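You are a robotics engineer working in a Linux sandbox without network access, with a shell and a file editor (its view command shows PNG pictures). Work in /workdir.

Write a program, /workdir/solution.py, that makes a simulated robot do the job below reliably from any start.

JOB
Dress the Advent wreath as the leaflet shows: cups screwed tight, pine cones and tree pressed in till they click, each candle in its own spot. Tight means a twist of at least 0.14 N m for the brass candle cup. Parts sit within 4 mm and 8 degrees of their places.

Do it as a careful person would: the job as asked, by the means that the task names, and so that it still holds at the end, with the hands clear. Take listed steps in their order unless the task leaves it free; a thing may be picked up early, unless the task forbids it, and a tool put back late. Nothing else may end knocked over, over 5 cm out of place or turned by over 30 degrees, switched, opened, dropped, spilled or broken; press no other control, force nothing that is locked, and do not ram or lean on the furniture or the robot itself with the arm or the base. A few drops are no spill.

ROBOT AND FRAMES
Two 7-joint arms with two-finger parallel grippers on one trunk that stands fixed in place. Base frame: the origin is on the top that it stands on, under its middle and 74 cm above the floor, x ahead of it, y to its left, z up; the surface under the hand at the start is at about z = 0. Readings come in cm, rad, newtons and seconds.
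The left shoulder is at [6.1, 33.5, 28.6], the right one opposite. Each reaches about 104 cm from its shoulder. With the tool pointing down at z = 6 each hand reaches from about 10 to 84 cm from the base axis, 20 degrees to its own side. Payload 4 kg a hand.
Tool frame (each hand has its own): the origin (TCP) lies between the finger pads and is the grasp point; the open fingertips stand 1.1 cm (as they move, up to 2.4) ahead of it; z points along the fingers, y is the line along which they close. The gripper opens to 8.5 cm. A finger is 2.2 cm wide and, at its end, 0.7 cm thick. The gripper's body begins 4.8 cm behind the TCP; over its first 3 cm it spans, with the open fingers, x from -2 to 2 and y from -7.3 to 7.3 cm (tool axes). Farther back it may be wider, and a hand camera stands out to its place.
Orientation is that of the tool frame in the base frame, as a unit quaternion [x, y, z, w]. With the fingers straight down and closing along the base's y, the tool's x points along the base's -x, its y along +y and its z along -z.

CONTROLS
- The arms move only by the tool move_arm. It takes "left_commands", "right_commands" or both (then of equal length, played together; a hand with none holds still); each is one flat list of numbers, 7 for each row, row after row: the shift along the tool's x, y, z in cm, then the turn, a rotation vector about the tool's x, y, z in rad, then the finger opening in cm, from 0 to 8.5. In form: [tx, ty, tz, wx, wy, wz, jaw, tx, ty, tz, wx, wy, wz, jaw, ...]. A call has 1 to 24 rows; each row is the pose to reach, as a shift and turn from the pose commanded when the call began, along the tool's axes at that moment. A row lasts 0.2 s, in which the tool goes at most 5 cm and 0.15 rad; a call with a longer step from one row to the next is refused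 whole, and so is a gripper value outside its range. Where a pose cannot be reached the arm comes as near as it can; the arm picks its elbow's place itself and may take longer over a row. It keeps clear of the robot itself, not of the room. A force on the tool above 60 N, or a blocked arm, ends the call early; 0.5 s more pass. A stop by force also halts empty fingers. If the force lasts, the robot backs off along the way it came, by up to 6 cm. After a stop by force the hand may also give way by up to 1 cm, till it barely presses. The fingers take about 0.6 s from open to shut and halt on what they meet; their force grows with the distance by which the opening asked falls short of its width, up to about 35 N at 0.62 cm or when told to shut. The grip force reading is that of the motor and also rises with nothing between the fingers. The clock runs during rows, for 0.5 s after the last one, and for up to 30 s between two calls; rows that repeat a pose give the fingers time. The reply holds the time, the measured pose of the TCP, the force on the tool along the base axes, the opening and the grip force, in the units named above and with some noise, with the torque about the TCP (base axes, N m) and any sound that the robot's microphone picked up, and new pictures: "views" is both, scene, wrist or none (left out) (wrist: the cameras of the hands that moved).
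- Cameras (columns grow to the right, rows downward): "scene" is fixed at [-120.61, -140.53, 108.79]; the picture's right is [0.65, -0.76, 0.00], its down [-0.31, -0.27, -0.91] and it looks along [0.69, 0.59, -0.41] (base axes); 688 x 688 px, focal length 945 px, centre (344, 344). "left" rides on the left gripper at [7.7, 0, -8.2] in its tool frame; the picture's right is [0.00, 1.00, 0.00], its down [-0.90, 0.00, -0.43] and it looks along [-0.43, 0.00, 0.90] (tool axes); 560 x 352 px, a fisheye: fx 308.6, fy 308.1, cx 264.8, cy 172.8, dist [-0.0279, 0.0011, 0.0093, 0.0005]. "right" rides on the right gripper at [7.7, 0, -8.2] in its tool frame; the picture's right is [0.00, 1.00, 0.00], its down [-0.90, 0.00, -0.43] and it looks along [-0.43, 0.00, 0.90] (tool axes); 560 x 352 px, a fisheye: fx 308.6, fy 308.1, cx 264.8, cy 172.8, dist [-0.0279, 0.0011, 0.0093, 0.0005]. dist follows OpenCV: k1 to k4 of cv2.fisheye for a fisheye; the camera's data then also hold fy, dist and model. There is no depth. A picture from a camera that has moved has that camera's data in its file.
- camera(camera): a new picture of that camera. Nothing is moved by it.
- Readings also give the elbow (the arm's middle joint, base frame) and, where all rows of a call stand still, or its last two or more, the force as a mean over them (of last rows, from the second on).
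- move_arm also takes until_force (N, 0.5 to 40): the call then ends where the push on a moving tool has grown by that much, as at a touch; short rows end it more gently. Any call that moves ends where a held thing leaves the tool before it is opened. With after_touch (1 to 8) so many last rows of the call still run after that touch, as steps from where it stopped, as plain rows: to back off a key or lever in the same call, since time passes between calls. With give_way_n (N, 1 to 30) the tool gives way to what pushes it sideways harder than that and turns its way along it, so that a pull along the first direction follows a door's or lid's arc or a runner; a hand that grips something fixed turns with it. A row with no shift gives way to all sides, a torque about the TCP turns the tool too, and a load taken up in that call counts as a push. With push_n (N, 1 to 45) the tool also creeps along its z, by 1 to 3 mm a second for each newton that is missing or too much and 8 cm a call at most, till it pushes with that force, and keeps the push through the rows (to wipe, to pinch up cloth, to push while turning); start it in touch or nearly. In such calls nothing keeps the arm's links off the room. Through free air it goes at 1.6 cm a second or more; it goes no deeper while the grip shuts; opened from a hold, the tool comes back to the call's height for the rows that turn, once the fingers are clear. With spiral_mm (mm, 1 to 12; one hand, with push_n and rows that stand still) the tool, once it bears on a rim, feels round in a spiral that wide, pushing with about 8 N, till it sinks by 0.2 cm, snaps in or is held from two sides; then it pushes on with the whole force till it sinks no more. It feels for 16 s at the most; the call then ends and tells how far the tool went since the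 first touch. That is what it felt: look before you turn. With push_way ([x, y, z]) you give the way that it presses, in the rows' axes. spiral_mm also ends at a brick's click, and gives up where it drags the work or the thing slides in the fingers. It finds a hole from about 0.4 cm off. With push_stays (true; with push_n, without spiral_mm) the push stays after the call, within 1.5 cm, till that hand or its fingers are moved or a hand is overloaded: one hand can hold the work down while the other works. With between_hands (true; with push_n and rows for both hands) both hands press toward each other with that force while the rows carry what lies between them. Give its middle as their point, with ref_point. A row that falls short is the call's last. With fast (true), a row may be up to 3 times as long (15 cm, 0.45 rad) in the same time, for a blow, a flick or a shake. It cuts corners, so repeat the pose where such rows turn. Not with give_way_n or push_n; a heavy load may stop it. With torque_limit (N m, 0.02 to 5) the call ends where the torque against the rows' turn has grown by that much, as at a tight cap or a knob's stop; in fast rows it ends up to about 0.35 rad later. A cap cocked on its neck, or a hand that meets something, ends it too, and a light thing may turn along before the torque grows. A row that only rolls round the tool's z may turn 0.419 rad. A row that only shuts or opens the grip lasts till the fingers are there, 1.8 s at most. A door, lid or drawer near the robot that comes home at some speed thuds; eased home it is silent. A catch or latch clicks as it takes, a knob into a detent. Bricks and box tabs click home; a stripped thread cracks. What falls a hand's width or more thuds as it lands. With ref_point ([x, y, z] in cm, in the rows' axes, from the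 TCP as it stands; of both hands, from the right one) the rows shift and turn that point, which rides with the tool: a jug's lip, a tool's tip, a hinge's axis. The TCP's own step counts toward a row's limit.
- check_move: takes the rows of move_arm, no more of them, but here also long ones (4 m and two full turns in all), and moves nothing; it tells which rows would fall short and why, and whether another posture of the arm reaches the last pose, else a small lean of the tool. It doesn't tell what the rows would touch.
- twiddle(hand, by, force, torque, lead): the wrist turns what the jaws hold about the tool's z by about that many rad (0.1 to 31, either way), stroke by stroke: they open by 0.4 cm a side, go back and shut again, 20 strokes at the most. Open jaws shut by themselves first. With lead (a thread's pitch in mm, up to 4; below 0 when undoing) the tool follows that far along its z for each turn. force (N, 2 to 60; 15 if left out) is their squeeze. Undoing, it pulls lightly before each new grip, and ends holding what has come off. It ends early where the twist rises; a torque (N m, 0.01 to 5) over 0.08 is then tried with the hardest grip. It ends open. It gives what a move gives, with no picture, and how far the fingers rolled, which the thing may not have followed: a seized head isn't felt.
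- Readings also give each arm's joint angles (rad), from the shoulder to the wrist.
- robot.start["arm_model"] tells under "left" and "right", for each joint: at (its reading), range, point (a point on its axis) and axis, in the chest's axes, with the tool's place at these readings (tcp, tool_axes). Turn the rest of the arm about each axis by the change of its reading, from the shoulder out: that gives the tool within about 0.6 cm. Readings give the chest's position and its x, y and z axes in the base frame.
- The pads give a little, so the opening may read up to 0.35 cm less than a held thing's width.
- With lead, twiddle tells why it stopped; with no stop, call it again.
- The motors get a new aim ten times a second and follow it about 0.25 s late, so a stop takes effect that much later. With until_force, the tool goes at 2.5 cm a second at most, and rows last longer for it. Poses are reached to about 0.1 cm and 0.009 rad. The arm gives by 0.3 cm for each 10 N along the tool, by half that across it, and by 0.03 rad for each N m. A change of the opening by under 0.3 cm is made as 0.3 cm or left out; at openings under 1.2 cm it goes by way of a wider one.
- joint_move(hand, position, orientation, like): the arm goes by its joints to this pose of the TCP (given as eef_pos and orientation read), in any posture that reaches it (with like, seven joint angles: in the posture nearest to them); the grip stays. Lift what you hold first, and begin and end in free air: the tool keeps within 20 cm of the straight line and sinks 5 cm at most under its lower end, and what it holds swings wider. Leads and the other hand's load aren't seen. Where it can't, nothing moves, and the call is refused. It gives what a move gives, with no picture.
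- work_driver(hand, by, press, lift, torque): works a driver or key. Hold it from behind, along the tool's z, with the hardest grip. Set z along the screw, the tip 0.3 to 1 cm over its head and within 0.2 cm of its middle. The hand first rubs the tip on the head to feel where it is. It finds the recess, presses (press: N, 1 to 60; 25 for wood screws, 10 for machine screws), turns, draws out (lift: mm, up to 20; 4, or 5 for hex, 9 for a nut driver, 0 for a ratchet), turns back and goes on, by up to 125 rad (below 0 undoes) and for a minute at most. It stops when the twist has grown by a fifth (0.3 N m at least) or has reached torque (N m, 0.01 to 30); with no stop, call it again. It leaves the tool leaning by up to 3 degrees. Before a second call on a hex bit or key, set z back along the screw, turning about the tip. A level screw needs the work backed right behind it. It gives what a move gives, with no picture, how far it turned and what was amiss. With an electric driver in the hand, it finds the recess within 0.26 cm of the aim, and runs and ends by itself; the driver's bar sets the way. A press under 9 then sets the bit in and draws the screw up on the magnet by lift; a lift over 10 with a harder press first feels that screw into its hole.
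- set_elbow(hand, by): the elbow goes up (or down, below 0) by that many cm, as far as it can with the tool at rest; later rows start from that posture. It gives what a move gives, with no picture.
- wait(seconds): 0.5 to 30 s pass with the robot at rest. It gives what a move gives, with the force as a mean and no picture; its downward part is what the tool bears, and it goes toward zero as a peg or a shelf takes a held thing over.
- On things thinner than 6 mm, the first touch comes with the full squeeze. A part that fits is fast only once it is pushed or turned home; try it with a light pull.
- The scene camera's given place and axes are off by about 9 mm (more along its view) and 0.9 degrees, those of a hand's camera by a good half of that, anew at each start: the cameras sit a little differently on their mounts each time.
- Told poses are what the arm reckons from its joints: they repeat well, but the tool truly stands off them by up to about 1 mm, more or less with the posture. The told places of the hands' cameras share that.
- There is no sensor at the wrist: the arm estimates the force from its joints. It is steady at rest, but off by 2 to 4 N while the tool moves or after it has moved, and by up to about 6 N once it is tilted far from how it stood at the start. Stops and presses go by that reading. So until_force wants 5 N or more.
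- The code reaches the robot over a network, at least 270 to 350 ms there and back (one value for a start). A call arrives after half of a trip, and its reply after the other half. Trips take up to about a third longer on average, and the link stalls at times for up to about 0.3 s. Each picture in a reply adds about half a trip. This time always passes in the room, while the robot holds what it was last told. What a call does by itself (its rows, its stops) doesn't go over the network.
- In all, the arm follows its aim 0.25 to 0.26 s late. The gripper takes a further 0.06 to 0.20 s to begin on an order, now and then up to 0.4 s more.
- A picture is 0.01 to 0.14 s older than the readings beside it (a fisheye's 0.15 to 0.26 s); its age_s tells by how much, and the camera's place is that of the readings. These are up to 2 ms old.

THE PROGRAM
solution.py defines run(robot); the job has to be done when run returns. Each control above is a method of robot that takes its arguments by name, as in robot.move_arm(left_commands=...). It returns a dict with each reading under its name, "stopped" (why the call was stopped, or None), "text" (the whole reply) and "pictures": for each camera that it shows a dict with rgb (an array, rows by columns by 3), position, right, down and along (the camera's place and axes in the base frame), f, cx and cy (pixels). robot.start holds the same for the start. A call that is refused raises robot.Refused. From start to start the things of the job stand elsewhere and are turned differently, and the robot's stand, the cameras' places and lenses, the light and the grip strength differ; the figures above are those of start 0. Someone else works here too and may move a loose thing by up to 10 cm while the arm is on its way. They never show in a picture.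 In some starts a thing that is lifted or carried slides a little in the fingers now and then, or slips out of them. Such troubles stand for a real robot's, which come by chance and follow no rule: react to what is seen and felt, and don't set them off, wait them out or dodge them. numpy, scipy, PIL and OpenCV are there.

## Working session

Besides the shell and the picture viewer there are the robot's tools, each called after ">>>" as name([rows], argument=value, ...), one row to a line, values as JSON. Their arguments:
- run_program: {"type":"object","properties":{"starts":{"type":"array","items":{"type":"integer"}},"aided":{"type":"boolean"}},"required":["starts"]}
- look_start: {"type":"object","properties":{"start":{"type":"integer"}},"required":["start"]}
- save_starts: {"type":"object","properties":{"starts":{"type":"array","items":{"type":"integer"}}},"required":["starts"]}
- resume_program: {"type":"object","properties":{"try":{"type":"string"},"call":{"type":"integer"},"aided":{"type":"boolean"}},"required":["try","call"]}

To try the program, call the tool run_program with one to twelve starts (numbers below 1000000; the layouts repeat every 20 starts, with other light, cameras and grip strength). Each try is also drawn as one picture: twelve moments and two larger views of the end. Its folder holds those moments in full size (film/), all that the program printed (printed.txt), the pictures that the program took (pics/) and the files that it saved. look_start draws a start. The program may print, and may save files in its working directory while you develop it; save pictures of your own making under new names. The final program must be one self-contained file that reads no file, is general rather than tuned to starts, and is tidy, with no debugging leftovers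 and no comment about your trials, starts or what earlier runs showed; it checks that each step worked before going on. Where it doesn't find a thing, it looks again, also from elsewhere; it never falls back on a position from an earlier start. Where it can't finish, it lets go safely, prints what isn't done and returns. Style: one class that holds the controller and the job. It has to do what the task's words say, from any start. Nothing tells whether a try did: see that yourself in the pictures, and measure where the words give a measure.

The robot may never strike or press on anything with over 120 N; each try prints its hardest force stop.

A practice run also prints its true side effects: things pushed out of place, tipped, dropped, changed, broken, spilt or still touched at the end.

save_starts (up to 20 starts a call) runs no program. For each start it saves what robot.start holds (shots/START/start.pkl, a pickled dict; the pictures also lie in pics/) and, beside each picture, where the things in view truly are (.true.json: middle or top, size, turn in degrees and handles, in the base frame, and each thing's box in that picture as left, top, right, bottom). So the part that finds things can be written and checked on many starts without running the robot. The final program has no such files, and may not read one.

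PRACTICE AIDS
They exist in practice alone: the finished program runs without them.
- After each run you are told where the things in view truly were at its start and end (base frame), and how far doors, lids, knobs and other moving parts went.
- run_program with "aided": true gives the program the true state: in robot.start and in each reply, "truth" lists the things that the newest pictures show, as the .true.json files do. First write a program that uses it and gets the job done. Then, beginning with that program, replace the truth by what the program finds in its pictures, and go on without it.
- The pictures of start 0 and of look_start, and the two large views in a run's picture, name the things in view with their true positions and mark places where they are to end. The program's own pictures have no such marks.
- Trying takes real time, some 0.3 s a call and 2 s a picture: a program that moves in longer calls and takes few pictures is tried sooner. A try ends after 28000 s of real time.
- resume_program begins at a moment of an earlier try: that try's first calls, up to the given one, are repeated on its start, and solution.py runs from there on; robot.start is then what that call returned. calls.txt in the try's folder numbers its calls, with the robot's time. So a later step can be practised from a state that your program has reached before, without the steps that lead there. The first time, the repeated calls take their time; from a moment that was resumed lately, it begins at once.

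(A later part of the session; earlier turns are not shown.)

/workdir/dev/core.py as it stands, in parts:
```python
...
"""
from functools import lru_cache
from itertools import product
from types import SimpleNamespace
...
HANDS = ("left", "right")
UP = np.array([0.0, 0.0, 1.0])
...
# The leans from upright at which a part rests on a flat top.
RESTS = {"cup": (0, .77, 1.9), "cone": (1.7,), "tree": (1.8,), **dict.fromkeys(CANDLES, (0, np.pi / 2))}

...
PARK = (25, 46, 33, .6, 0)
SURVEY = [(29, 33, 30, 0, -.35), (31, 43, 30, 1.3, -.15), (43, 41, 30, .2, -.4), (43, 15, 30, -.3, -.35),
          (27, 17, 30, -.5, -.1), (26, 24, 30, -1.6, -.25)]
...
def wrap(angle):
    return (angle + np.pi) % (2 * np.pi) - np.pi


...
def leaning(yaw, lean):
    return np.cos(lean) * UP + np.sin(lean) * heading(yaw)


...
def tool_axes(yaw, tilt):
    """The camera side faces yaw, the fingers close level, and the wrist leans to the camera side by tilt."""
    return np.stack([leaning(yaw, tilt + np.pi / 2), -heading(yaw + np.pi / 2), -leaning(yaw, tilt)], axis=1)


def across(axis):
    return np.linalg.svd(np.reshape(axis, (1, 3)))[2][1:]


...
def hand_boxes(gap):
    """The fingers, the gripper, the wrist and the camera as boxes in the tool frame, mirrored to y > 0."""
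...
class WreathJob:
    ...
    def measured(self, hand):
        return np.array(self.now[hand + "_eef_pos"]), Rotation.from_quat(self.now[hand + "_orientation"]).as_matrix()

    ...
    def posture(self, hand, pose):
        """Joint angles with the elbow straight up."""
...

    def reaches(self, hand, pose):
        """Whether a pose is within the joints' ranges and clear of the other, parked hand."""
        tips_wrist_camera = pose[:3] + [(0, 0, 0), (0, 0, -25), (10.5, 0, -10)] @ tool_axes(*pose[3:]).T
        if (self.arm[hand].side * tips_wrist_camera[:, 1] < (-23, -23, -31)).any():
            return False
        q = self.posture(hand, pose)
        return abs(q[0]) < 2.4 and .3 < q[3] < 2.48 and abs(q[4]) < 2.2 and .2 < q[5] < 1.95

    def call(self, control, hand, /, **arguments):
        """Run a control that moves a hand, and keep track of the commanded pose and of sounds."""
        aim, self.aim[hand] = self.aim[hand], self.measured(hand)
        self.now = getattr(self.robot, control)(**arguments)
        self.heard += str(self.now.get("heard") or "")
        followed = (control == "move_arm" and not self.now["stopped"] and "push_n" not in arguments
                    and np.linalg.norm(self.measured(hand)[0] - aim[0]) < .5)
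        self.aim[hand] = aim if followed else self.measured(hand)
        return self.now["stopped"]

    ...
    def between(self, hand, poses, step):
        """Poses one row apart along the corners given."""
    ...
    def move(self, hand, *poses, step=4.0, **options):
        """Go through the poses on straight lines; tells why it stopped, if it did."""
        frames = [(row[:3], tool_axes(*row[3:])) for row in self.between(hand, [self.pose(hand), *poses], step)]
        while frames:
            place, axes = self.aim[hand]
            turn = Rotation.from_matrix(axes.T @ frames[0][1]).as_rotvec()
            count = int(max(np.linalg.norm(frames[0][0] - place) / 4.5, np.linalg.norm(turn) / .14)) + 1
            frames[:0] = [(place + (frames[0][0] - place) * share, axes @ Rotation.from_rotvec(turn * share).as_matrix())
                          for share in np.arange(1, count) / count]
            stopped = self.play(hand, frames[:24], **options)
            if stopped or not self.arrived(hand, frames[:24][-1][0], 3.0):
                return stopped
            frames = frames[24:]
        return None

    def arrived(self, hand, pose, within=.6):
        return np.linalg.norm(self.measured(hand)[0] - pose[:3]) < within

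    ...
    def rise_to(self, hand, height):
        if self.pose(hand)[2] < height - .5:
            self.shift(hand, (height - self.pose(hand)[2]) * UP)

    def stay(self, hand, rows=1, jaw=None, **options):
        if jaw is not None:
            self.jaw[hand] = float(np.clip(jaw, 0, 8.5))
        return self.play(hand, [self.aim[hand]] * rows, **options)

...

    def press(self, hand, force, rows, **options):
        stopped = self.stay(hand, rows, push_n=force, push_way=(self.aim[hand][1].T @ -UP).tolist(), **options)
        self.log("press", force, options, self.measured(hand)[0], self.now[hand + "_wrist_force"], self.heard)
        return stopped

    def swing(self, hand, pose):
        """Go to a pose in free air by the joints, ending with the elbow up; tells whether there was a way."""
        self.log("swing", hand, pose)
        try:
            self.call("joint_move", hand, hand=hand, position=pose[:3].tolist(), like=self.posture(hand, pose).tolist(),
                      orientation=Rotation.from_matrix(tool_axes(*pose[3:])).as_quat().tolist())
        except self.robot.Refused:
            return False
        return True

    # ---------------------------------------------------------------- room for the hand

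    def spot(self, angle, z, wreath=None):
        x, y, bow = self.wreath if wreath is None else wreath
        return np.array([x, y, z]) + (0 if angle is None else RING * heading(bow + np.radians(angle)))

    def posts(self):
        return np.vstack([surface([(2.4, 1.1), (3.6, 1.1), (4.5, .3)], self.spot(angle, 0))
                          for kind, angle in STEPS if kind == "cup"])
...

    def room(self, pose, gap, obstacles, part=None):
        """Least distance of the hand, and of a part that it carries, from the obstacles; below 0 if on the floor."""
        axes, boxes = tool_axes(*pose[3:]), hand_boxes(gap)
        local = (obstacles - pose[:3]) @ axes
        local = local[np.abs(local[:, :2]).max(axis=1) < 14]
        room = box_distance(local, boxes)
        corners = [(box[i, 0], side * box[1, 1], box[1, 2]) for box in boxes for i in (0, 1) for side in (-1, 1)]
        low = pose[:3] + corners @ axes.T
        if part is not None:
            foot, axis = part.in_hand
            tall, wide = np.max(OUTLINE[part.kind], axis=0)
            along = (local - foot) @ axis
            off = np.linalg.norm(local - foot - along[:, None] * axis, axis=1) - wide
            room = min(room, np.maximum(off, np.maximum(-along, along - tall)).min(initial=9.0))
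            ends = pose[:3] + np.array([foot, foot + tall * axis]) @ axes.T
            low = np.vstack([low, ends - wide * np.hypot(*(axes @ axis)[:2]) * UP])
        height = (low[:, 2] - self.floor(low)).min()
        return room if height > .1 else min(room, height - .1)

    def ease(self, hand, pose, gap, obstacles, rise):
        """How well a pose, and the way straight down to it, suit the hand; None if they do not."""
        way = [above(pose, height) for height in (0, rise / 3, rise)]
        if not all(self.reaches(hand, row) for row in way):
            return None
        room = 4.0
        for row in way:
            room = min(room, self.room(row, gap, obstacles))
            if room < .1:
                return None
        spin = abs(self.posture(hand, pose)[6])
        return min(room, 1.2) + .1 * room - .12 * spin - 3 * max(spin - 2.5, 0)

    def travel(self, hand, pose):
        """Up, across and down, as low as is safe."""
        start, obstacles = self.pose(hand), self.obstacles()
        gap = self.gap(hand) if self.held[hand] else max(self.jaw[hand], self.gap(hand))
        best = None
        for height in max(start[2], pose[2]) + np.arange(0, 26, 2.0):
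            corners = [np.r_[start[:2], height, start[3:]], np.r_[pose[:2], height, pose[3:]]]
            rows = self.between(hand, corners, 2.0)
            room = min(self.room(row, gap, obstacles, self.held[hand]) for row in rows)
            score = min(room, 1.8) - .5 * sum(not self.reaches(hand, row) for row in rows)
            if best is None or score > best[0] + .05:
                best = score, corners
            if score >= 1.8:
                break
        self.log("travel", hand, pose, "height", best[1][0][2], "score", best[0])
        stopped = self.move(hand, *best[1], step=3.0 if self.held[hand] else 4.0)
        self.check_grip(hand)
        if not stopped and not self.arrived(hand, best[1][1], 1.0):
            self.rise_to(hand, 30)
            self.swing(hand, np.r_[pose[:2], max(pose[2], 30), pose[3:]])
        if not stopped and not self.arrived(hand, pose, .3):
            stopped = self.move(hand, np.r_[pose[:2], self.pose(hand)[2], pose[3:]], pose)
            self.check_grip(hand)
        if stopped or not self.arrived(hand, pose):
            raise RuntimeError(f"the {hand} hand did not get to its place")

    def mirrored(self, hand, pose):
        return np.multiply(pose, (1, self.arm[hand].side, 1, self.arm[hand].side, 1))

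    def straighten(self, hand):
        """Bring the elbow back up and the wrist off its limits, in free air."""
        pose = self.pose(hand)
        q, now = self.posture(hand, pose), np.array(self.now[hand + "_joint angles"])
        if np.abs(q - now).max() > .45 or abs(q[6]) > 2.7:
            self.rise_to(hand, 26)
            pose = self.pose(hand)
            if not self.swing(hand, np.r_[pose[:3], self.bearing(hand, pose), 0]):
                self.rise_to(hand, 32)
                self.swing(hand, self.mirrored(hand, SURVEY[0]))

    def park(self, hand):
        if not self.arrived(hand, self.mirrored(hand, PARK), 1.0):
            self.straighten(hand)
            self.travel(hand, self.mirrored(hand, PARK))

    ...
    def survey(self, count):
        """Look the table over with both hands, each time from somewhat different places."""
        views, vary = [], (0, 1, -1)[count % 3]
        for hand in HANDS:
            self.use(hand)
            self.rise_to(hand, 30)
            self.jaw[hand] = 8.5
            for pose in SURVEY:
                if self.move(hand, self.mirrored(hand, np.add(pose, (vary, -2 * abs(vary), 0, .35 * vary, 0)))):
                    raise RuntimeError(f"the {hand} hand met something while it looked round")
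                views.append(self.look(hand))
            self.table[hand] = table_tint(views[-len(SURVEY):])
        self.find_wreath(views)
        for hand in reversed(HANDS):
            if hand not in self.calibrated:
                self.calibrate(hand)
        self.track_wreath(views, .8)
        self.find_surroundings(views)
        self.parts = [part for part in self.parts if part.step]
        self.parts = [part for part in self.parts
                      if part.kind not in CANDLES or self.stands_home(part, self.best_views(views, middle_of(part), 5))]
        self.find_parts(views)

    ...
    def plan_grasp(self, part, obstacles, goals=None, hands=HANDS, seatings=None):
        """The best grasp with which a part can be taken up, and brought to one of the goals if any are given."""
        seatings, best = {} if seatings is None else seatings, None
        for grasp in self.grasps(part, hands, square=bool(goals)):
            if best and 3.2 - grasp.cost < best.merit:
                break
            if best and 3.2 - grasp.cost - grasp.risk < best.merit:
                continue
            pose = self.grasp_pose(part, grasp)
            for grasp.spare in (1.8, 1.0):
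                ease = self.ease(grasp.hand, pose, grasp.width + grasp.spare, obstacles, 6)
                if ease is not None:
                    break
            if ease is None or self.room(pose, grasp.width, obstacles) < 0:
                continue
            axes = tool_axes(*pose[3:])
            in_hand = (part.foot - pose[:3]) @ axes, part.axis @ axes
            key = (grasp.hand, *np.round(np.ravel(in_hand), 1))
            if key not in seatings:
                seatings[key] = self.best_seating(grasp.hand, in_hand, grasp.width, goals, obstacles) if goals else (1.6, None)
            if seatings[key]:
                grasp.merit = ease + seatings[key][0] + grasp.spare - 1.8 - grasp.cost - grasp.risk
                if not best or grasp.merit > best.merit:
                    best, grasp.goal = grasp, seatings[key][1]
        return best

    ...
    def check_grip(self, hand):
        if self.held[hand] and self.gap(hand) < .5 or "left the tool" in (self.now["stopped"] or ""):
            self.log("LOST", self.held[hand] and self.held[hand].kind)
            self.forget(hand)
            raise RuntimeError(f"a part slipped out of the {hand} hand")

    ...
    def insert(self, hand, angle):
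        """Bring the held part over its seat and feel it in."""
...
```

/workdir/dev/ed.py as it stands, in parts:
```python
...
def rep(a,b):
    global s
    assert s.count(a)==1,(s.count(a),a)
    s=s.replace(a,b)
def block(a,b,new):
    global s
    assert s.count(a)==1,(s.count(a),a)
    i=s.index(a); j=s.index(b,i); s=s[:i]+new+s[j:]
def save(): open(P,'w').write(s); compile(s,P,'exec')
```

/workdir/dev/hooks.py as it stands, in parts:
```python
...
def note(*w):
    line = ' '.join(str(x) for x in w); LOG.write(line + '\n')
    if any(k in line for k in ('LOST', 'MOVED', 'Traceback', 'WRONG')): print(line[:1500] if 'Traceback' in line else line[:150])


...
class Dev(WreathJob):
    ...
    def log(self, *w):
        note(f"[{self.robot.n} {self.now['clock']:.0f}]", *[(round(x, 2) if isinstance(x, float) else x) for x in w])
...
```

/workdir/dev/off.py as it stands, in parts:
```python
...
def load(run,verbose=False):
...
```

```bash
cd /workdir && cat dev/hooks.py dev/drops.py dev/probe.py dev/ed.py dev/lg.py dev/off.py mk; ls; ls tries 2>/dev/null | tail -30
```

```text
# ======================= development only =======================
import pickle, traceback, time
np.set_printoptions(precision=2, suppress=True, linewidth=200)
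KIND = {'brass candle cup': 'cup', 'pine cone': 'cone', 'white wooden tree': 'tree', **{c + ' advent candle': c for c in CANDLES}}


LOG = open('log.txt', 'w', buffering=1)
def note(*w):
    line = ' '.join(str(x) for x in w); LOG.write(line + '\n')
    if any(k in line for k in ('LOST', 'MOVED', 'Traceback', 'WRONG')): print(line[:1500] if 'Traceback' in line else line[:150])


class Spy:
    def __init__(s, robot):
        s.r = robot; s.start = robot.start; s.Refused = robot.Refused; s.truth = robot.start.get('truth'); s.n = 0
    def __getattr__(s, name):
        f = getattr(s.r, name)
        def g(**k):
            r = f(**k); s.n += 1
            if r.get('truth') and name == 'camera': s.truth = r['truth']
            if r.get('stopped') and 'as much as was asked' not in r['stopped']: note('   STOP', s.n, name, r['stopped'])
            if r.get('heard'): note('   HEARD', s.n, r['heard'])
            return r
        return g


class Dev(WreathJob):
    def __init__(self, robot):
        self.views = []
        super().__init__(Spy(robot))
    def log(self, *w):
        note(f"[{self.robot.n} {self.now['clock']:.0f}]", *[(round(x, 2) if isinstance(x, float) else x) for x in w])
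    def look(self, hand):
        import sys, copy
        v = super().look(hand)
        f = sys._getframe(1)
        d = dict(v.__dict__); d['rgb'] = cv2.imencode('.png', v.rgb)[1]
        d.update(truth=self.robot.truth, tag=f'{f.f_code.co_name}:{f.f_lineno}', call=self.robot.n, mount=self.mount[hand].copy(),
                 wreath=copy.copy(self.wreath), held={h: p and (p.kind, p.in_hand) for h, p in self.held.items()},
                 parts=copy.deepcopy([p.__dict__ for p in self.parts]))
        v.index = len(self.views); self.views.append(d)
        p = self.held[hand]
        if p is not None and self.robot.truth:
            place, axes = self.measured(hand); mid = place + axes @ (p.in_hand[0] + p.in_hand[1] * OUTLINE[p.kind][-1][0] / 2)
            T = [t for t in self.robot.truth if KIND.get(t['name']) == p.kind]
            if T:
                t = min(T, key=lambda t: np.linalg.norm(np.array(t['centre']) - mid)); e = axes.T @ (np.array(t['centre']) - mid)
                self.log('   view', v.index, d['tag'], 'true-in-hand err', e, 'tilt', t['tilt'], 'vs', round(np.degrees(np.arccos(np.clip((axes @ p.in_hand[1])[2], -1, 1)))), 'gap', v.gap, 'BIG' if np.linalg.norm(e) > .25 else '')
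        return v
    def run(self):
        try:
            super().run()
        except Exception:
            note(traceback.format_exc())
        finally:
            pickle.dump(dict(views=self.views, mount=self.mount), open('log.pkl', 'wb'))
            print('END', self.robot.n)


def run(robot):
    Dev(robot).run()


class Drops(Dev):
    KINDS = ('cup', 'tree', 'cone', 'candle')
    def run(self):
        self.rng = np.random.default_rng(int(self.robot.start['pictures']['scene']['rgb'].sum()) % 100000)
        groups = dict(cup=STEPS[:4], tree=STEPS[4:5], cone=STEPS[5:9], candle=STEPS[9:])
        self.marked = [groups[k][self.rng.integers(len(groups[k]))] for k in self.KINDS]
        self.step = None; skipped = []; fails = {}
        try:
            for hand in HANDS:
                self.rise_to(hand, 33); self.swing(hand, self.mirrored(hand, SURVEY[0]))
            for count in range(13):
                try:
                    self.survey(count)
                    for self.step in self.to_do():
                        if self.step[1] in [a for k, a in skipped if k == 'cup'] and self.step[0] in CANDLES or self.step in skipped: continue
                        self.log('STEP', self.step); self.install(*self.step)
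                    break
                except (RuntimeError, self.robot.Refused) as trouble:
                    self.log('TROUBLE', trouble); print(self.robot.n, self.step, trouble)
                    fails[self.step] = fails.get(self.step, 0) + 1
                    if fails[self.step] > 3: skipped.append(self.step)
                    self.let_go()
            for hand in HANDS: self.park(hand)
            print('left', self.to_do())
        except Exception:
            note(traceback.format_exc())
        finally:
            pickle.dump(dict(views=self.views, mount=self.mount), open('log.pkl', 'wb'))
    def travel(self, hand, pose):
        import sys
        if self.held[hand] and self.step in self.marked and sys._getframe(1).f_code.co_name == 'insert':
            self.marked.remove(self.step); start = self.pose(hand); f = self.rng.uniform(.15, 1)
            mid = np.r_[start[:2] + f * (pose[:2] - start[:2]), pose[2], start[3:]]
            super().travel(hand, mid)
            self.log('DROP', self.step, f, self.follow_held(hand))
            self.stay(hand, jaw=self.gap(hand) + 1); self.forget(hand); self.stay(hand, 8)
            raise RuntimeError('dropped on purpose')
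        super().travel(hand, pose)


def run(robot):
    Drops(robot).run()


class Probe(Dev):
    def say(self, hand, tag):
        q = np.array(self.now[hand + '_joint angles']); m = self.posture(hand, self.pose(hand)); a = self.arm[hand]
        ideal = a.shoulder + a.links[0] * leaning(-a.side * m[0], m[1])
        note(f"{self.now['clock']:.0f} {tag} {self.pose(hand)} el {np.array(self.now[hand + '_elbow'])} ideal {ideal} q {q} dq {np.abs(q - m).max():.2f} {self.now['stopped'] or ''}")
    def run(self):
        h = 'left'
        for hand in HANDS:
            self.rise_to(hand, 33); self.swing(hand, self.mirrored(hand, SURVEY[0]))
        self.say(h, 'swung')
        route = [(30, -4, 26, -3.0, 0), (30, -4, 26, -1, 0), (30, -4, 30, 1.0, 0), (25, 40, 33, .6, 0), (30, 5, 26, -1.2, 0), (25, 46, 33, .6, 0), (39, -18, 25, .71, .79), (32, 15, 25, -1.57, -.99), (32, 15, 14, -1.57, -.99), (32, 15, 30, -1.57, -.99), (20, 30, 26, 1, -.3), (33, 8, 26, -1, 0)]
        for pose in route:
            rows = self.between(h, [self.pose(h), np.array(pose, float)], 3.0)
            n = -(-len(rows) // 5)
            for k in np.linspace(0, len(rows), n + 1)[1:].round().astype(int):
                t = time.time(); ok = self.swing(h, rows[k - 1])
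                self.say(h, f'hop {ok} miss {np.linalg.norm(self.measured(h)[0] - rows[k - 1][:3]):.2f} real {time.time() - t:.1f}')
        for pose in route[::3]:
            ok = self.swing(h, np.array(pose, float)); self.say(h, f'long {ok}')
        note(self.now['text'])


def run(robot):
    Probe(robot).run()
P='/workdir/dev/core.py'
s=open(P).read()
def rep(a,b):
    global s
    assert s.count(a)==1,(s.count(a),a)
    s=s.replace(a,b)
def block(a,b,new):
    global s
    assert s.count(a)==1,(s.count(a),a)
    i=s.index(a); j=s.index(b,i); s=s[:i]+new+s[j:]
def save(): open(P,'w').write(s); compile(s,P,'exec')
import sys,re,glob
run,a,b=sys.argv[1],int(sys.argv[2]),int(sys.argv[3]); drop=sys.argv[4] if len(sys.argv)>4 else r'travel|swing|find_wreath|leaflet|board|any_way_up|\[0\. 0\. 1\.\] [0-9.]+ True|parts\s*$'
n=0
for l in open(glob.glob(f'/workdir/runs/{run}')[0]+'/log.txt'):
    l=l.rstrip(); m=re.match(r'\[(\d+) ',l)
    if m: n=int(m.group(1))
    if a<=n<=b and not re.search(drop,l):
        l=l.replace('np.float64','').replace('array','').replace("'",'').replace('true-in-hand ','').replace('the commanded pose is now the measured one','')
        l=re.sub(r'(\.\d\d)\d+',r'\1',l); l=re.sub(r'^\[(\d+) \d+\]',r'\1',l); print(re.sub(r' +',' ',l)[:250])
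import sys,pickle,types,importlib,glob,time
sys.path.insert(0,'/workdir/dev')
import numpy as np,cv2
import core as S
from core import *
from types import SimpleNamespace as NS
np.set_printoptions(precision=2,suppress=True,linewidth=200)
KIND = {'brass candle cup': 'cup', 'pine cone': 'cone', 'white wooden tree': 'tree', **{c + ' advent candle': c for c in S.CANDLES}}
def load(run,verbose=False):
    run=glob.glob(f'/workdir/runs/{run}*')[0] if not run.startswith('/') else run
    L=pickle.load(open(run+'/log.pkl','rb'))
    st=int(run.split('start')[-1].split('_')[0])
    J=S.WreathJob(NS(start=pickle.load(open(f'/workdir/shots/{st%20}/start.pkl','rb')),Refused=Exception))
    if verbose: J.log=lambda *w: print('   ',*[(round(x,2) if isinstance(x,float) else x) for x in w])
    J.mount=L['mount']; V=[]
    for i,d in enumerate(L['views']):
        v=NS(**d); v.rgb=cv2.imdecode(d['rgb'],1); v.index=i
        if 'shares' not in d: v.rgb=cv2.GaussianBlur(v.rgb,(0,0),.7)
        v.shares=None; V.append(v)
    J.table={h:table_tint([v for v in V[:16] if v.hand==h][:6 if V[1].hand=='left' else 2]) for h in HANDS}
    return J,V
def state(J,v):
    J.wreath=v.wreath; J.parts=[NS(**p) for p in v.parts]
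def mont(ims,out='/workdir/pics/m.png',cols=3,f=1.0,flip=False,labels=None):
    ims=[cv2.resize(np.ascontiguousarray(i[::-1,::-1] if flip else i),None,fx=f,fy=f,interpolation=cv2.INTER_CUBIC if f>=1 else cv2.INTER_AREA) for i in ims]
    for i,l in zip(ims,labels or []): cv2.putText(i,str(l),(3,14),0,.45,(255,255,0),1)
    while len(ims)%cols: ims.append(ims[0]*0)
    cv2.imwrite(out,np.vstack([np.hstack(ims[i:i+cols]) for i in range(0,len(ims),cols)])[...,::-1])
RUNS=sorted(glob.glob('/workdir/runs/008_*')+glob.glob('/workdir/runs/009_*')+glob.glob('/workdir/runs/010_*'))
G=sorted(glob.glob('/workdir/runs/011_*'))
def things(views):
    T={}
    for v in views:
        for t in v.truth or []:
            k=[q for q in T if q[0]==t['name'] and np.linalg.norm(np.subtract(q[1],t['centre']))<1]
            T[k[0] if k else (t['name'],tuple(t['centre']))]=t
    return list(T.values())
def true_wreath(v):
    t=[t for t in v.truth if t['name']=='fir wreath']
    if not t: return None
    t=t[0]; bow=np.radians(t['yaw']-90)
    return np.r_[np.array(t['centre'][:2])-.5*S.heading(bow)[:2],bow]
def crop(J,v,parts,size=280,zoom=2.6):
    im=cv2.resize(v.rgb,None,fx=4,fy=4,interpolation=cv2.INTER_CUBIC); px=np.vstack([J.contour(v,p)[0] for p in parts])
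    for q in px: cv2.circle(im,tuple(np.round(4*q+1.5).astype(int)),2,(0,255,255),-1)
    c=np.clip((px.min(0)+px.max(0))/2,0,(559,351)); s=min(int(np.ptp(px,axis=0).max()*zoom),900)
    return cv2.resize(cv2.getRectSubPix(im,(2*s,2*s),tuple(4*c)),(size,size),interpolation=cv2.INTER_AREA)
def lean(p): return np.degrees(np.arccos(np.clip(p.axis[2],-1,1)))
def at_call(run,n):
    """job in the state of the last view taken up to call n"""
    J,V=load(run); v=[v for v in V if v.call<=n][-1]
    H=[w for w in V if w.tag.startswith('survey') and w.call<=n][-12:]
    for h in HANDS: J.table[h]=table_tint([w for w in H if w.hand==h])
    J.wreath=v.wreath; J.find_surroundings(H); state(J,v)
    return J,V,v
#!/bin/bash
cd /workdir; cat dev/core.py > solution.py
for f in "$@"; do cat dev/$f.py >> solution.py; done
python3 -m py_compile solution.py
__pycache__
dev
mk
pics
runs
shots
solution.py
start0
```

```bash
cd /workdir && cp dev/core.py dev/core_v5.py && python3 - <<'E'
import pickle,numpy as np
s=pickle.load(open('shots/0/start.pkl','rb'))
for h in ('left','right'): print(h,s['arm_model'][h]['range'])
E
cat runs/021*/log.txt | cut -c1-230 | tail -22
```

```text
left [[-3.05433, 3.05433], [-2.19911, 2.19911], [-3.05433, 3.05433], [0.03491, 2.53073], [-3.05433, 3.05433], [-2.04204, 2.04204], [-3.05433, 3.05433]]
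right [[-3.05433, 3.05433], [-2.19911, 2.19911], [-3.05433, 3.05433], [0.03491, 2.53073], [-3.05433, 3.05433], [-2.04204, 2.04204], [-3.05433, 3.05433]]
149 long True [ 38.99 -18.06  25.01   0.71   0.79] el [32.   14.79 56.19] ideal [31.54 14.05 56.17] q [ 0.62  0.85 -0.02  1.02 -0.75  1.5  -1.2 ] dq 0.02 
[52 149] swing left [32.   15.   30.   -1.57 -0.99]
160 long True [32.02 14.96 30.03 -1.57 -0.99] el [11.41 35.3  70.31] ideal [11.63 34.68 70.27] q [-0.3   0.14 -0.01  2.26 -0.97  1.32  2.41] dq 0.01 
clock: 160.3
left_eef_pos: [32.02, 14.96, 30.03]
left_orientation: [0.623, -0.622, 0.336, 0.334]
left_wrist_force: [1.1, 1.9, -0.8]
left_torque: [-0.08, 0.08, -0.26]
left_finger_gap: 8.53
left_finger_force: 0.0
left_joint angles: [-0.304, 0.14, -0.007, 2.26, -0.969, 1.325, 2.412]
left_elbow: [11.41, 35.3, 70.31]
right_eef_pos: [28.95, -32.98, 30.03]
right_orientation: [0.985, -0.002, 0.172, -0.001]
right_wrist_force: [1.0, 1.5, 0.0]
right_torque: [-0.15, 0.36, -0.25]
right_finger_gap: 8.53
right_finger_force: 0.0
right_joint angles: [0.012, -0.443, 0.012, 2.253, 0.005, 0.988, -0.005]
right_elbow: [-12.1, -33.7, 66.59]
chest position: [0.01, -0.01, 28.6]
chest axes: [[1.0, 0.0, 0.0], [0.0, 1.0, 0.0], [0.0, 0.0, 1.0]]
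```

```bash
cd /workdir && cat > /tmp/e1.py <<'E'
import sys; sys.path.insert(0,'/workdir/dev')
import ed
from ed import rep, block, save
rep('from functools import lru_cache\n','from contextlib import suppress\nfrom functools import lru_cache\n')
rep('''def across(axis):''','''def frame_of(pose):
    return pose[:3], tool_axes(*pose[3:])


def across(axis):''')
block('    def reaches(self, hand, pose):','    def call(self','''    def frame_at(self, hand, q):
        """The TCP and the tool's axes in such a posture."""
        arm = self.arm[hand]
        bearing, roll, spin = arm.side * q[[0, 4, 6]] * (-1, 1, 1)
        axes = tool_axes(bearing, q[1] + q[3] - np.pi) @ Rotation.from_euler("ZYZ", (roll, -q[5], spin)).as_matrix()
        return arm.shoulder + arm.links @ [leaning(bearing, q[1]), leaning(bearing, q[1] + q[3]), axes[:, 2]], axes

    def reaches(self, hand, pose):
        """Whether a pose is within the joints' ranges, clear of the other, parked hand, and keeps the elbow in."""
        arm = self.arm[hand]
        tips_wrist_camera = pose[:3] + [(0, 0, 0), (0, 0, -25), (10.5, 0, -10)] @ tool_axes(*pose[3:]).T
        if (arm.side * tips_wrist_camera[:, 1] < (-23, -23, -31)).any():
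            return False
        q = self.posture(hand, pose)
        elbow_out = -arm.links[0] * np.sin(q[1]) * np.sin(q[0])
        return abs(q[0]) < 2.4 and .3 < q[3] < 2.43 and abs(q[4]) < 2.2 and .2 < q[5] < 1.95 and abs(q[6]) < 2.95 and elbow_out < 14

''')
rep('''frames = [(row[:3], tool_axes(*row[3:])) for row in self.between(hand, [self.pose(hand), *poses], step)]''',
    '''frames = [frame_of(row) for row in self.between(hand, [self.pose(hand), *poses], step)]''')
block('    def swing(self, hand, pose):','    # ---------------------------------------------------------------- room for','''    def swing(self, hand, q):
        """Go by the joints to a posture in free air, if there is a way; tells why it stopped, if it did."""
        place, axes = self.frame_at(hand, q)
        self.log("swing", hand, place)
        with suppress(self.robot.Refused):
            return self.call("joint_move", hand, hand=hand, position=place.tolist(), like=q.tolist(),
                             orientation=Rotation.from_matrix(axes).as_quat().tolist())
        self.log("WRONG refused", hand, q)
        return None

    def arc(self, hand, start, end, step):
        """Postures about so far apart on the way from the hand's pose, or one straight above it, to another."""
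        start, end, spin = self.posture(hand, start), self.posture(hand, end), self.now[hand + "_joint angles"][6]
        start[6] = spin + wrap(start[6] - spin)
        return np.linspace(start, end, 2 + int(np.abs((end - start) * (1, 1, 1, 1, .7, .7, .3)).max() / step))

    def cross(self, hand, pose):
        """Go through free air in short swings, which keep the elbow up; tells why it stopped, if it did."""
        for q in self.arc(hand, self.pose(hand), pose, .45)[1:]:
            stopped = self.swing(hand, q)
            self.check_grip(hand)
            if stopped:
                return stopped
        return None

''')
rep('''    def room(self, pose, gap, obstacles, part=None):''','''    def room(self, frame, gap, obstacles, part=None):''')
rep('''        axes, boxes = tool_axes(*pose[3:]), hand_boxes(gap)
        local = (obstacles - pose[:3]) @ axes''','''        (place, axes), boxes = frame, hand_boxes(gap)
        local = (obstacles - place) @ axes''')
rep('low = pose[:3] + corners @ axes.T','low = place + corners @ axes.T')
rep('ends = pose[:3] + np.array([foot','ends = place + np.array([foot')
rep('room = min(room, self.room(row, gap, obstacles))','room = min(room, self.room(frame_of(row), gap, obstacles))')
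rep('self.room(pose, grasp.width, obstacles) < 0','self.room(frame_of(pose), grasp.width, obstacles) < 0')
block('            rows = self.between(hand, corners, 2.0)','    def mirrored','''            room = min(self.room(self.frame_at(hand, q), gap, obstacles, self.held[hand]) for q in self.arc(hand, *corners, .04))
            score = min(room, 1.8) - 2 * (not self.reaches(hand, corners[1])) - (not self.reaches(hand, corners[0]))
            if best is None or score > best[0] + .05:
                best = score, corners
            if score >= 1.8:
                break
        self.log("travel", hand, pose, "height", best[1][0][2], "score", best[0])
        top, over = best[1]
        stopped = self.move(hand, top) or self.cross(hand, over) or self.move(hand, over, pose, step=3.0)
        self.check_grip(hand)
        if stopped or not self.arrived(hand, pose):
            raise RuntimeError(f"the {hand} hand did not get to its place")

''')
block('    def straighten(self, hand):','    def park(self','''    def straighten(self, hand):
        """Bring an elbow that has strayed back up, high in free air."""
        if np.abs(self.posture(hand, self.pose(hand)) - self.now[hand + "_joint angles"]).max() > .45:
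            self.rise_to(hand, 28)
            place = self.pose(hand)[:3]
            pose = np.r_[place, self.bearing(hand, place), 0]
            self.log("straighten", np.array(self.now[hand + "_joint angles"]))
            self.swing(hand, self.posture(hand, pose if self.reaches(hand, pose) else self.mirrored(hand, SURVEY[0])))

''')
rep('''            self.jaw[hand] = 8.5
            for pose in SURVEY:
                if self.move(hand, self.mirrored(hand, np.add(pose, (vary, -2 * abs(vary), 0, .35 * vary, 0)))):
                    raise RuntimeError(f"the {hand} hand met something while it looked round")
''','''            self.stay(hand, jaw=8.5)
            for pose in SURVEY:
                if self.cross(hand, self.mirrored(hand, np.add(pose, (vary, -2 * abs(vary), 0, .35 * vary, 0)))):
                    raise RuntimeError(f"the {hand} hand met something while it looked round")
''')
rep('''            self.swing(hand, self.mirrored(hand, SURVEY[0]))
        for count''','''            self.swing(hand, self.posture(hand, self.mirrored(hand, SURVEY[0])))
        for count''')
rep('''        stopped = self.stay(hand, rows, push_n=force, push_way=(self.aim[hand][1].T @ -UP).tolist(), **options)
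        self.log("press", force, options, self.measured(hand)[0], self.now[hand + "_wrist_force"], self.heard)
        return stopped''','''        return self.stay(hand, rows, push_n=force, push_way=(self.aim[hand][1].T @ -UP).tolist(), **options)''')
save()
h=open('/workdir/dev/hooks.py').read()
h=h.replace("""            if r.get('heard'): note""","""            for hd, sg in (('left', 1), ('right', -1)):
                if sg * r[hd + '_elbow'][1] > 48.5: note('   ELBOW', s.n, name, hd, r[hd + '_elbow'], r[hd + '_joint angles'])
            if r.get('heard'): note""")
h=h.replace("""    def look(self, hand):""","""    def press(self, hand, force, rows, **options):
        r = super().press(hand, force, rows, **options)
        self.log("press", force, options, self.measured(hand)[0], self.now[hand + "_wrist_force"], self.heard)
        return r
    def swing(self, hand, q):
        d = np.abs(self.posture(hand, self.pose(hand)) - self.now[hand + "_joint angles"]).max()
        r = super().swing(hand, q); e = np.abs(q - self.now[hand + "_joint angles"]).max()
        if d > .25 or e > .06: self.log('DRIFT before', d, 'after', e, hand, q)
        return r
    def look(self, hand):""",1)
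open('/workdir/dev/hooks.py','w').write(h)
d=open('/workdir/dev/drops.py').read()
d=d.replace("self.swing(hand, self.mirrored(hand, SURVEY[0]))","self.swing(hand, self.posture(hand, self.mirrored(hand, SURVEY[0])))")
open('/workdir/dev/drops.py','w').write(d)
E
python3 /tmp/e1.py && cat > /tmp/t1.py <<'E'
import sys; sys.path.insert(0,'/workdir/dev')
from off import *
J,V=load('013_start24')
rng=np.random.default_rng(0); m=0
for i in range(2000):
    h=HANDS[i%2]; p=np.r_[rng.uniform(15,60),rng.uniform(-50,50),rng.uniform(3,35),rng.uniform(-3,3),rng.uniform(-1,1)]
    if J.reaches(h,p):
        a,b=J.frame_at(h,J.posture(h,p)); m=max(m,np.abs(a-p[:3]).max(),np.abs(b-tool_axes(*p[3:])).max())
print(m)
for vary in (0,1,-1):
  for p in SURVEY+[PARK]:
    p=J.mirrored('left',np.add(p,(vary,-2*abs(vary),0,.35*vary,0))); print(p,J.reaches('left',p),J.posture('left',p))
# height along survey arcs
for h in HANDS:
  P=[J.mirrored(h,p) for p in [PARK]+SURVEY+[PARK]]
  for a,b in zip(P,P[1:]):
    J.now[h+'_joint angles']=J.posture(h,a)
    F=np.array([J.frame_at(h,q)[0] for q in J.arc(h,a,b,.04)]); print(h,len(J.arc(h,a,b,.45))-1,F.min(0),F.max(0))
E
python3 /tmp/t1.py; cat /tmp/p1.py
```

```text
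2.842170943040401e-14
[29.   33.   30.    0.   -0.35] True [ 0.   -0.45  0.    2.26  0.    0.98 -0.  ]
[31.   43.   30.    1.3  -0.15] True [-0.23 -0.13  0.    2.02  0.14  1.19 -1.12]
[43.  41.  30.   0.2 -0.4] True [-0.22 -0.08  0.    2.04 -0.01  0.78  0.02]
[43.   15.   30.   -0.3  -0.35] True [ 0.51  0.03  0.    1.91  0.09  0.85 -0.26]
[27.  17.  30.  -0.5 -0.1] True [ 0.67 -0.16  0.    2.03  0.02  1.17 -0.18]
[26.   24.   30.   -1.6  -0.25] True [ 0.07 -0.23  0.    2.11 -0.26  1.26  1.61]
[25.  46.  33.   0.6  0. ] True [-0.6  -0.19  0.    1.95 -0.    1.38 -0.  ]
[30.   31.   30.    0.35 -0.35] True [ 0.38 -0.37  0.    2.22  0.27  1.04 -0.84]
[32.   41.   30.    1.65 -0.15] True [-0.13 -0.08  0.    1.97  0.16  1.24 -1.57]
[44.   39.   30.    0.55 -0.4 ] True [ 0.01 -0.03  0.    2.    0.28  0.85 -0.71]
[44.   13.   30.    0.05 -0.35] True [ 0.64  0.12  0.    1.82  0.27  0.95 -0.83]
[28.   15.   30.   -0.15 -0.1 ] True [ 0.75 -0.1   0.    1.98  0.06  1.18 -0.62]
[27.   22.   30.   -1.25 -0.25] True [ 0.2  -0.27  0.    2.14 -0.24  1.16  1.13]
[26.   44.   33.    0.95  0.  ] True [-0.5  -0.19  0.    1.95 -0.    1.38 -0.45]
[28.   31.   30.   -0.35 -0.35] True [-0.13 -0.45  0.    2.26 -0.19  1.03  0.56]
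[30.   41.   30.    0.95 -0.15] True [-0.2  -0.2   0.    2.07  0.11  1.16 -0.79]
[42.   39.   30.   -0.15 -0.4 ] True [-0.31 -0.09  0.    2.05 -0.24  0.83  0.59]
[42.   13.   30.   -0.65 -0.35] True [ 0.46  0.04  0.    1.91 -0.09  0.85  0.24]
[26.   15.   30.   -0.85 -0.1 ] True [ 0.72 -0.15  0.    2.02 -0.01  1.17  0.14]
[25.   22.   30.   -1.95 -0.25] True [ 0.18 -0.18  0.    2.08 -0.25  1.31  1.85]
[24.   44.   33.    0.25  0.  ] True [-0.55 -0.24  0.    1.99 -0.    1.39  0.3 ]
left 2 [25. 33. 30.] [29. 46. 33.]
left 1 [29. 33. 30.] [31.   43.   30.12]
left 1 [31.   41.   29.51] [43. 43. 30.]
left 2 [43. 15. 30.] [45.19 41.   30.02]
left 1 [27.   15.   29.96] [43. 17. 30.]
left 2 [26.   17.   29.71] [27. 24. 30.]
left 2 [25. 24. 30.] [28.03 46.   33.  ]
right 2 [ 25. -46.  30.] [ 29. -33.  33.]
right 1 [ 29. -43.  30.] [ 31.   -33.    30.12]
right 1 [ 31.   -43.    29.51] [ 43. -41.  30.]
right 2 [ 43. -41.  30.] [ 45.19 -15.    30.02]
right 1 [ 27.   -17.    29.96] [ 43. -15.  30.]
right 2 [ 26.   -24.    29.71] [ 27. -17.  30.]
right 2 [ 25. -46.  30.] [ 28.03 -24.    33.  ]
import sys,re; sys.path.insert(0,'/workdir/dev')
from off import *
def sim(J,part,angle):
    """ideal outcomes; returns chain text"""
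    out=[]
    def pick(p,g):
        pose=J.grasp_pose(p,g); ax=tool_axes(*pose[3:]); p.in_hand=((p.foot-pose[:3])@ax,p.axis@ax); p.origin=pose
        out.append(f"{g.hand[0]} h{g.height} t{np.degrees(pose[4]):.0f} r{g.risk:.1f} m{g.merit:.1f}")
    def down(hand,pose):
        ax=tool_axes(*pose[3:]); part.foot=pose[:3]+ax@part.in_hand[0]; part.axis=ax@part.in_hand[1]
        l=lean_of(part); l2=min((*RESTS[part.kind],),key=lambda r:abs(r-l)); part.axis=leaning(np.arctan2(part.axis[1],part.axis[0]),l2)
        m=middle_of(part); m[2]=J.floor(m[None])[0]; part.foot=resting_foot(part.kind,part.axis,m)
        out.append(f"->t{np.degrees(pose[4]):.0f} ({m[0]:.0f},{m[1]:.0f}) lean{np.degrees(l):.0f} |")
    class Stop(Exception): pass
    def drag(p,o): out.append('DRAG'); raise Stop
    J.pick,J.set_down,J.drag=pick,down,drag
    J.examine=lambda p:p; part.examined=True; held=[]
    pk=pick
    def pick2(p,g): pk(p,g); held[:]=[g]
    J.pick=pick2; others=J.parts
    for q in J.parts:
        if q.kind==part.kind and q is not part and not q.step: q.step=('x',0)
    try:
        J.fetch(part.kind,angle); out.append(f"SEAT t{np.degrees(J.holding_pose(part.in_hand,*held[0].goal)[4]):.0f}")
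    except RuntimeError: out.append('FAIL')
    except Stop: pass
    return ' '.join(out)
if __name__=='__main__':
  for run in sys.argv[1:]:
    run=glob.glob(f'/workdir/runs/{run}')[0]; fresh=False; step=None
    for l in open(run+'/log.txt'):
        if 'DROP' in l or 'LOST' in l: fresh=True
        m=re.search(r"STEP \('(\w+)', (\w+)\)",l)
        if m: step=(m[1],eval(m[2]))
        m=re.match(r'\[(\d+) \d+\] examined (\w+) \[(.*?)\] \[(.*?)\] (\S+)',l)
        if m and fresh:
            fresh=False; J,V,v=at_call(run,int(m[1])); p=new_part(m[2],np.array(m[3].split(),float),np.array(m[4].split(),float)); p.axis/=np.linalg.norm(p.axis)
            J.parts=[q for q in J.parts if not(q.kind==p.kind and np.linalg.norm(middle_of(q)-middle_of(p))<2)]+[p]
            t=time.time(); mid=middle_of(p); l0=lean(p); r=sim(J,p,step[1]); print(run[-2:],m[1],step,mid[:2].round(),f'lean {l0:.0f}:',r,f'{time.time()-t:.0f}s',flush=True)
```

```bash
cd /workdir && python3 - <<'E'
import sys; sys.path.insert(0,'/workdir/dev')
from ed import *
rep('''            except (RuntimeError, self.robot.Refused) as trouble:
                print("Looking''','''            except (RuntimeError, ValueError, self.robot.Refused) as trouble:
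                print("Looking''')
rep('"cone": (1.7,)','"cone": (1.8,)')
save()
E
./mk hooks
```

```text
(no output)
```

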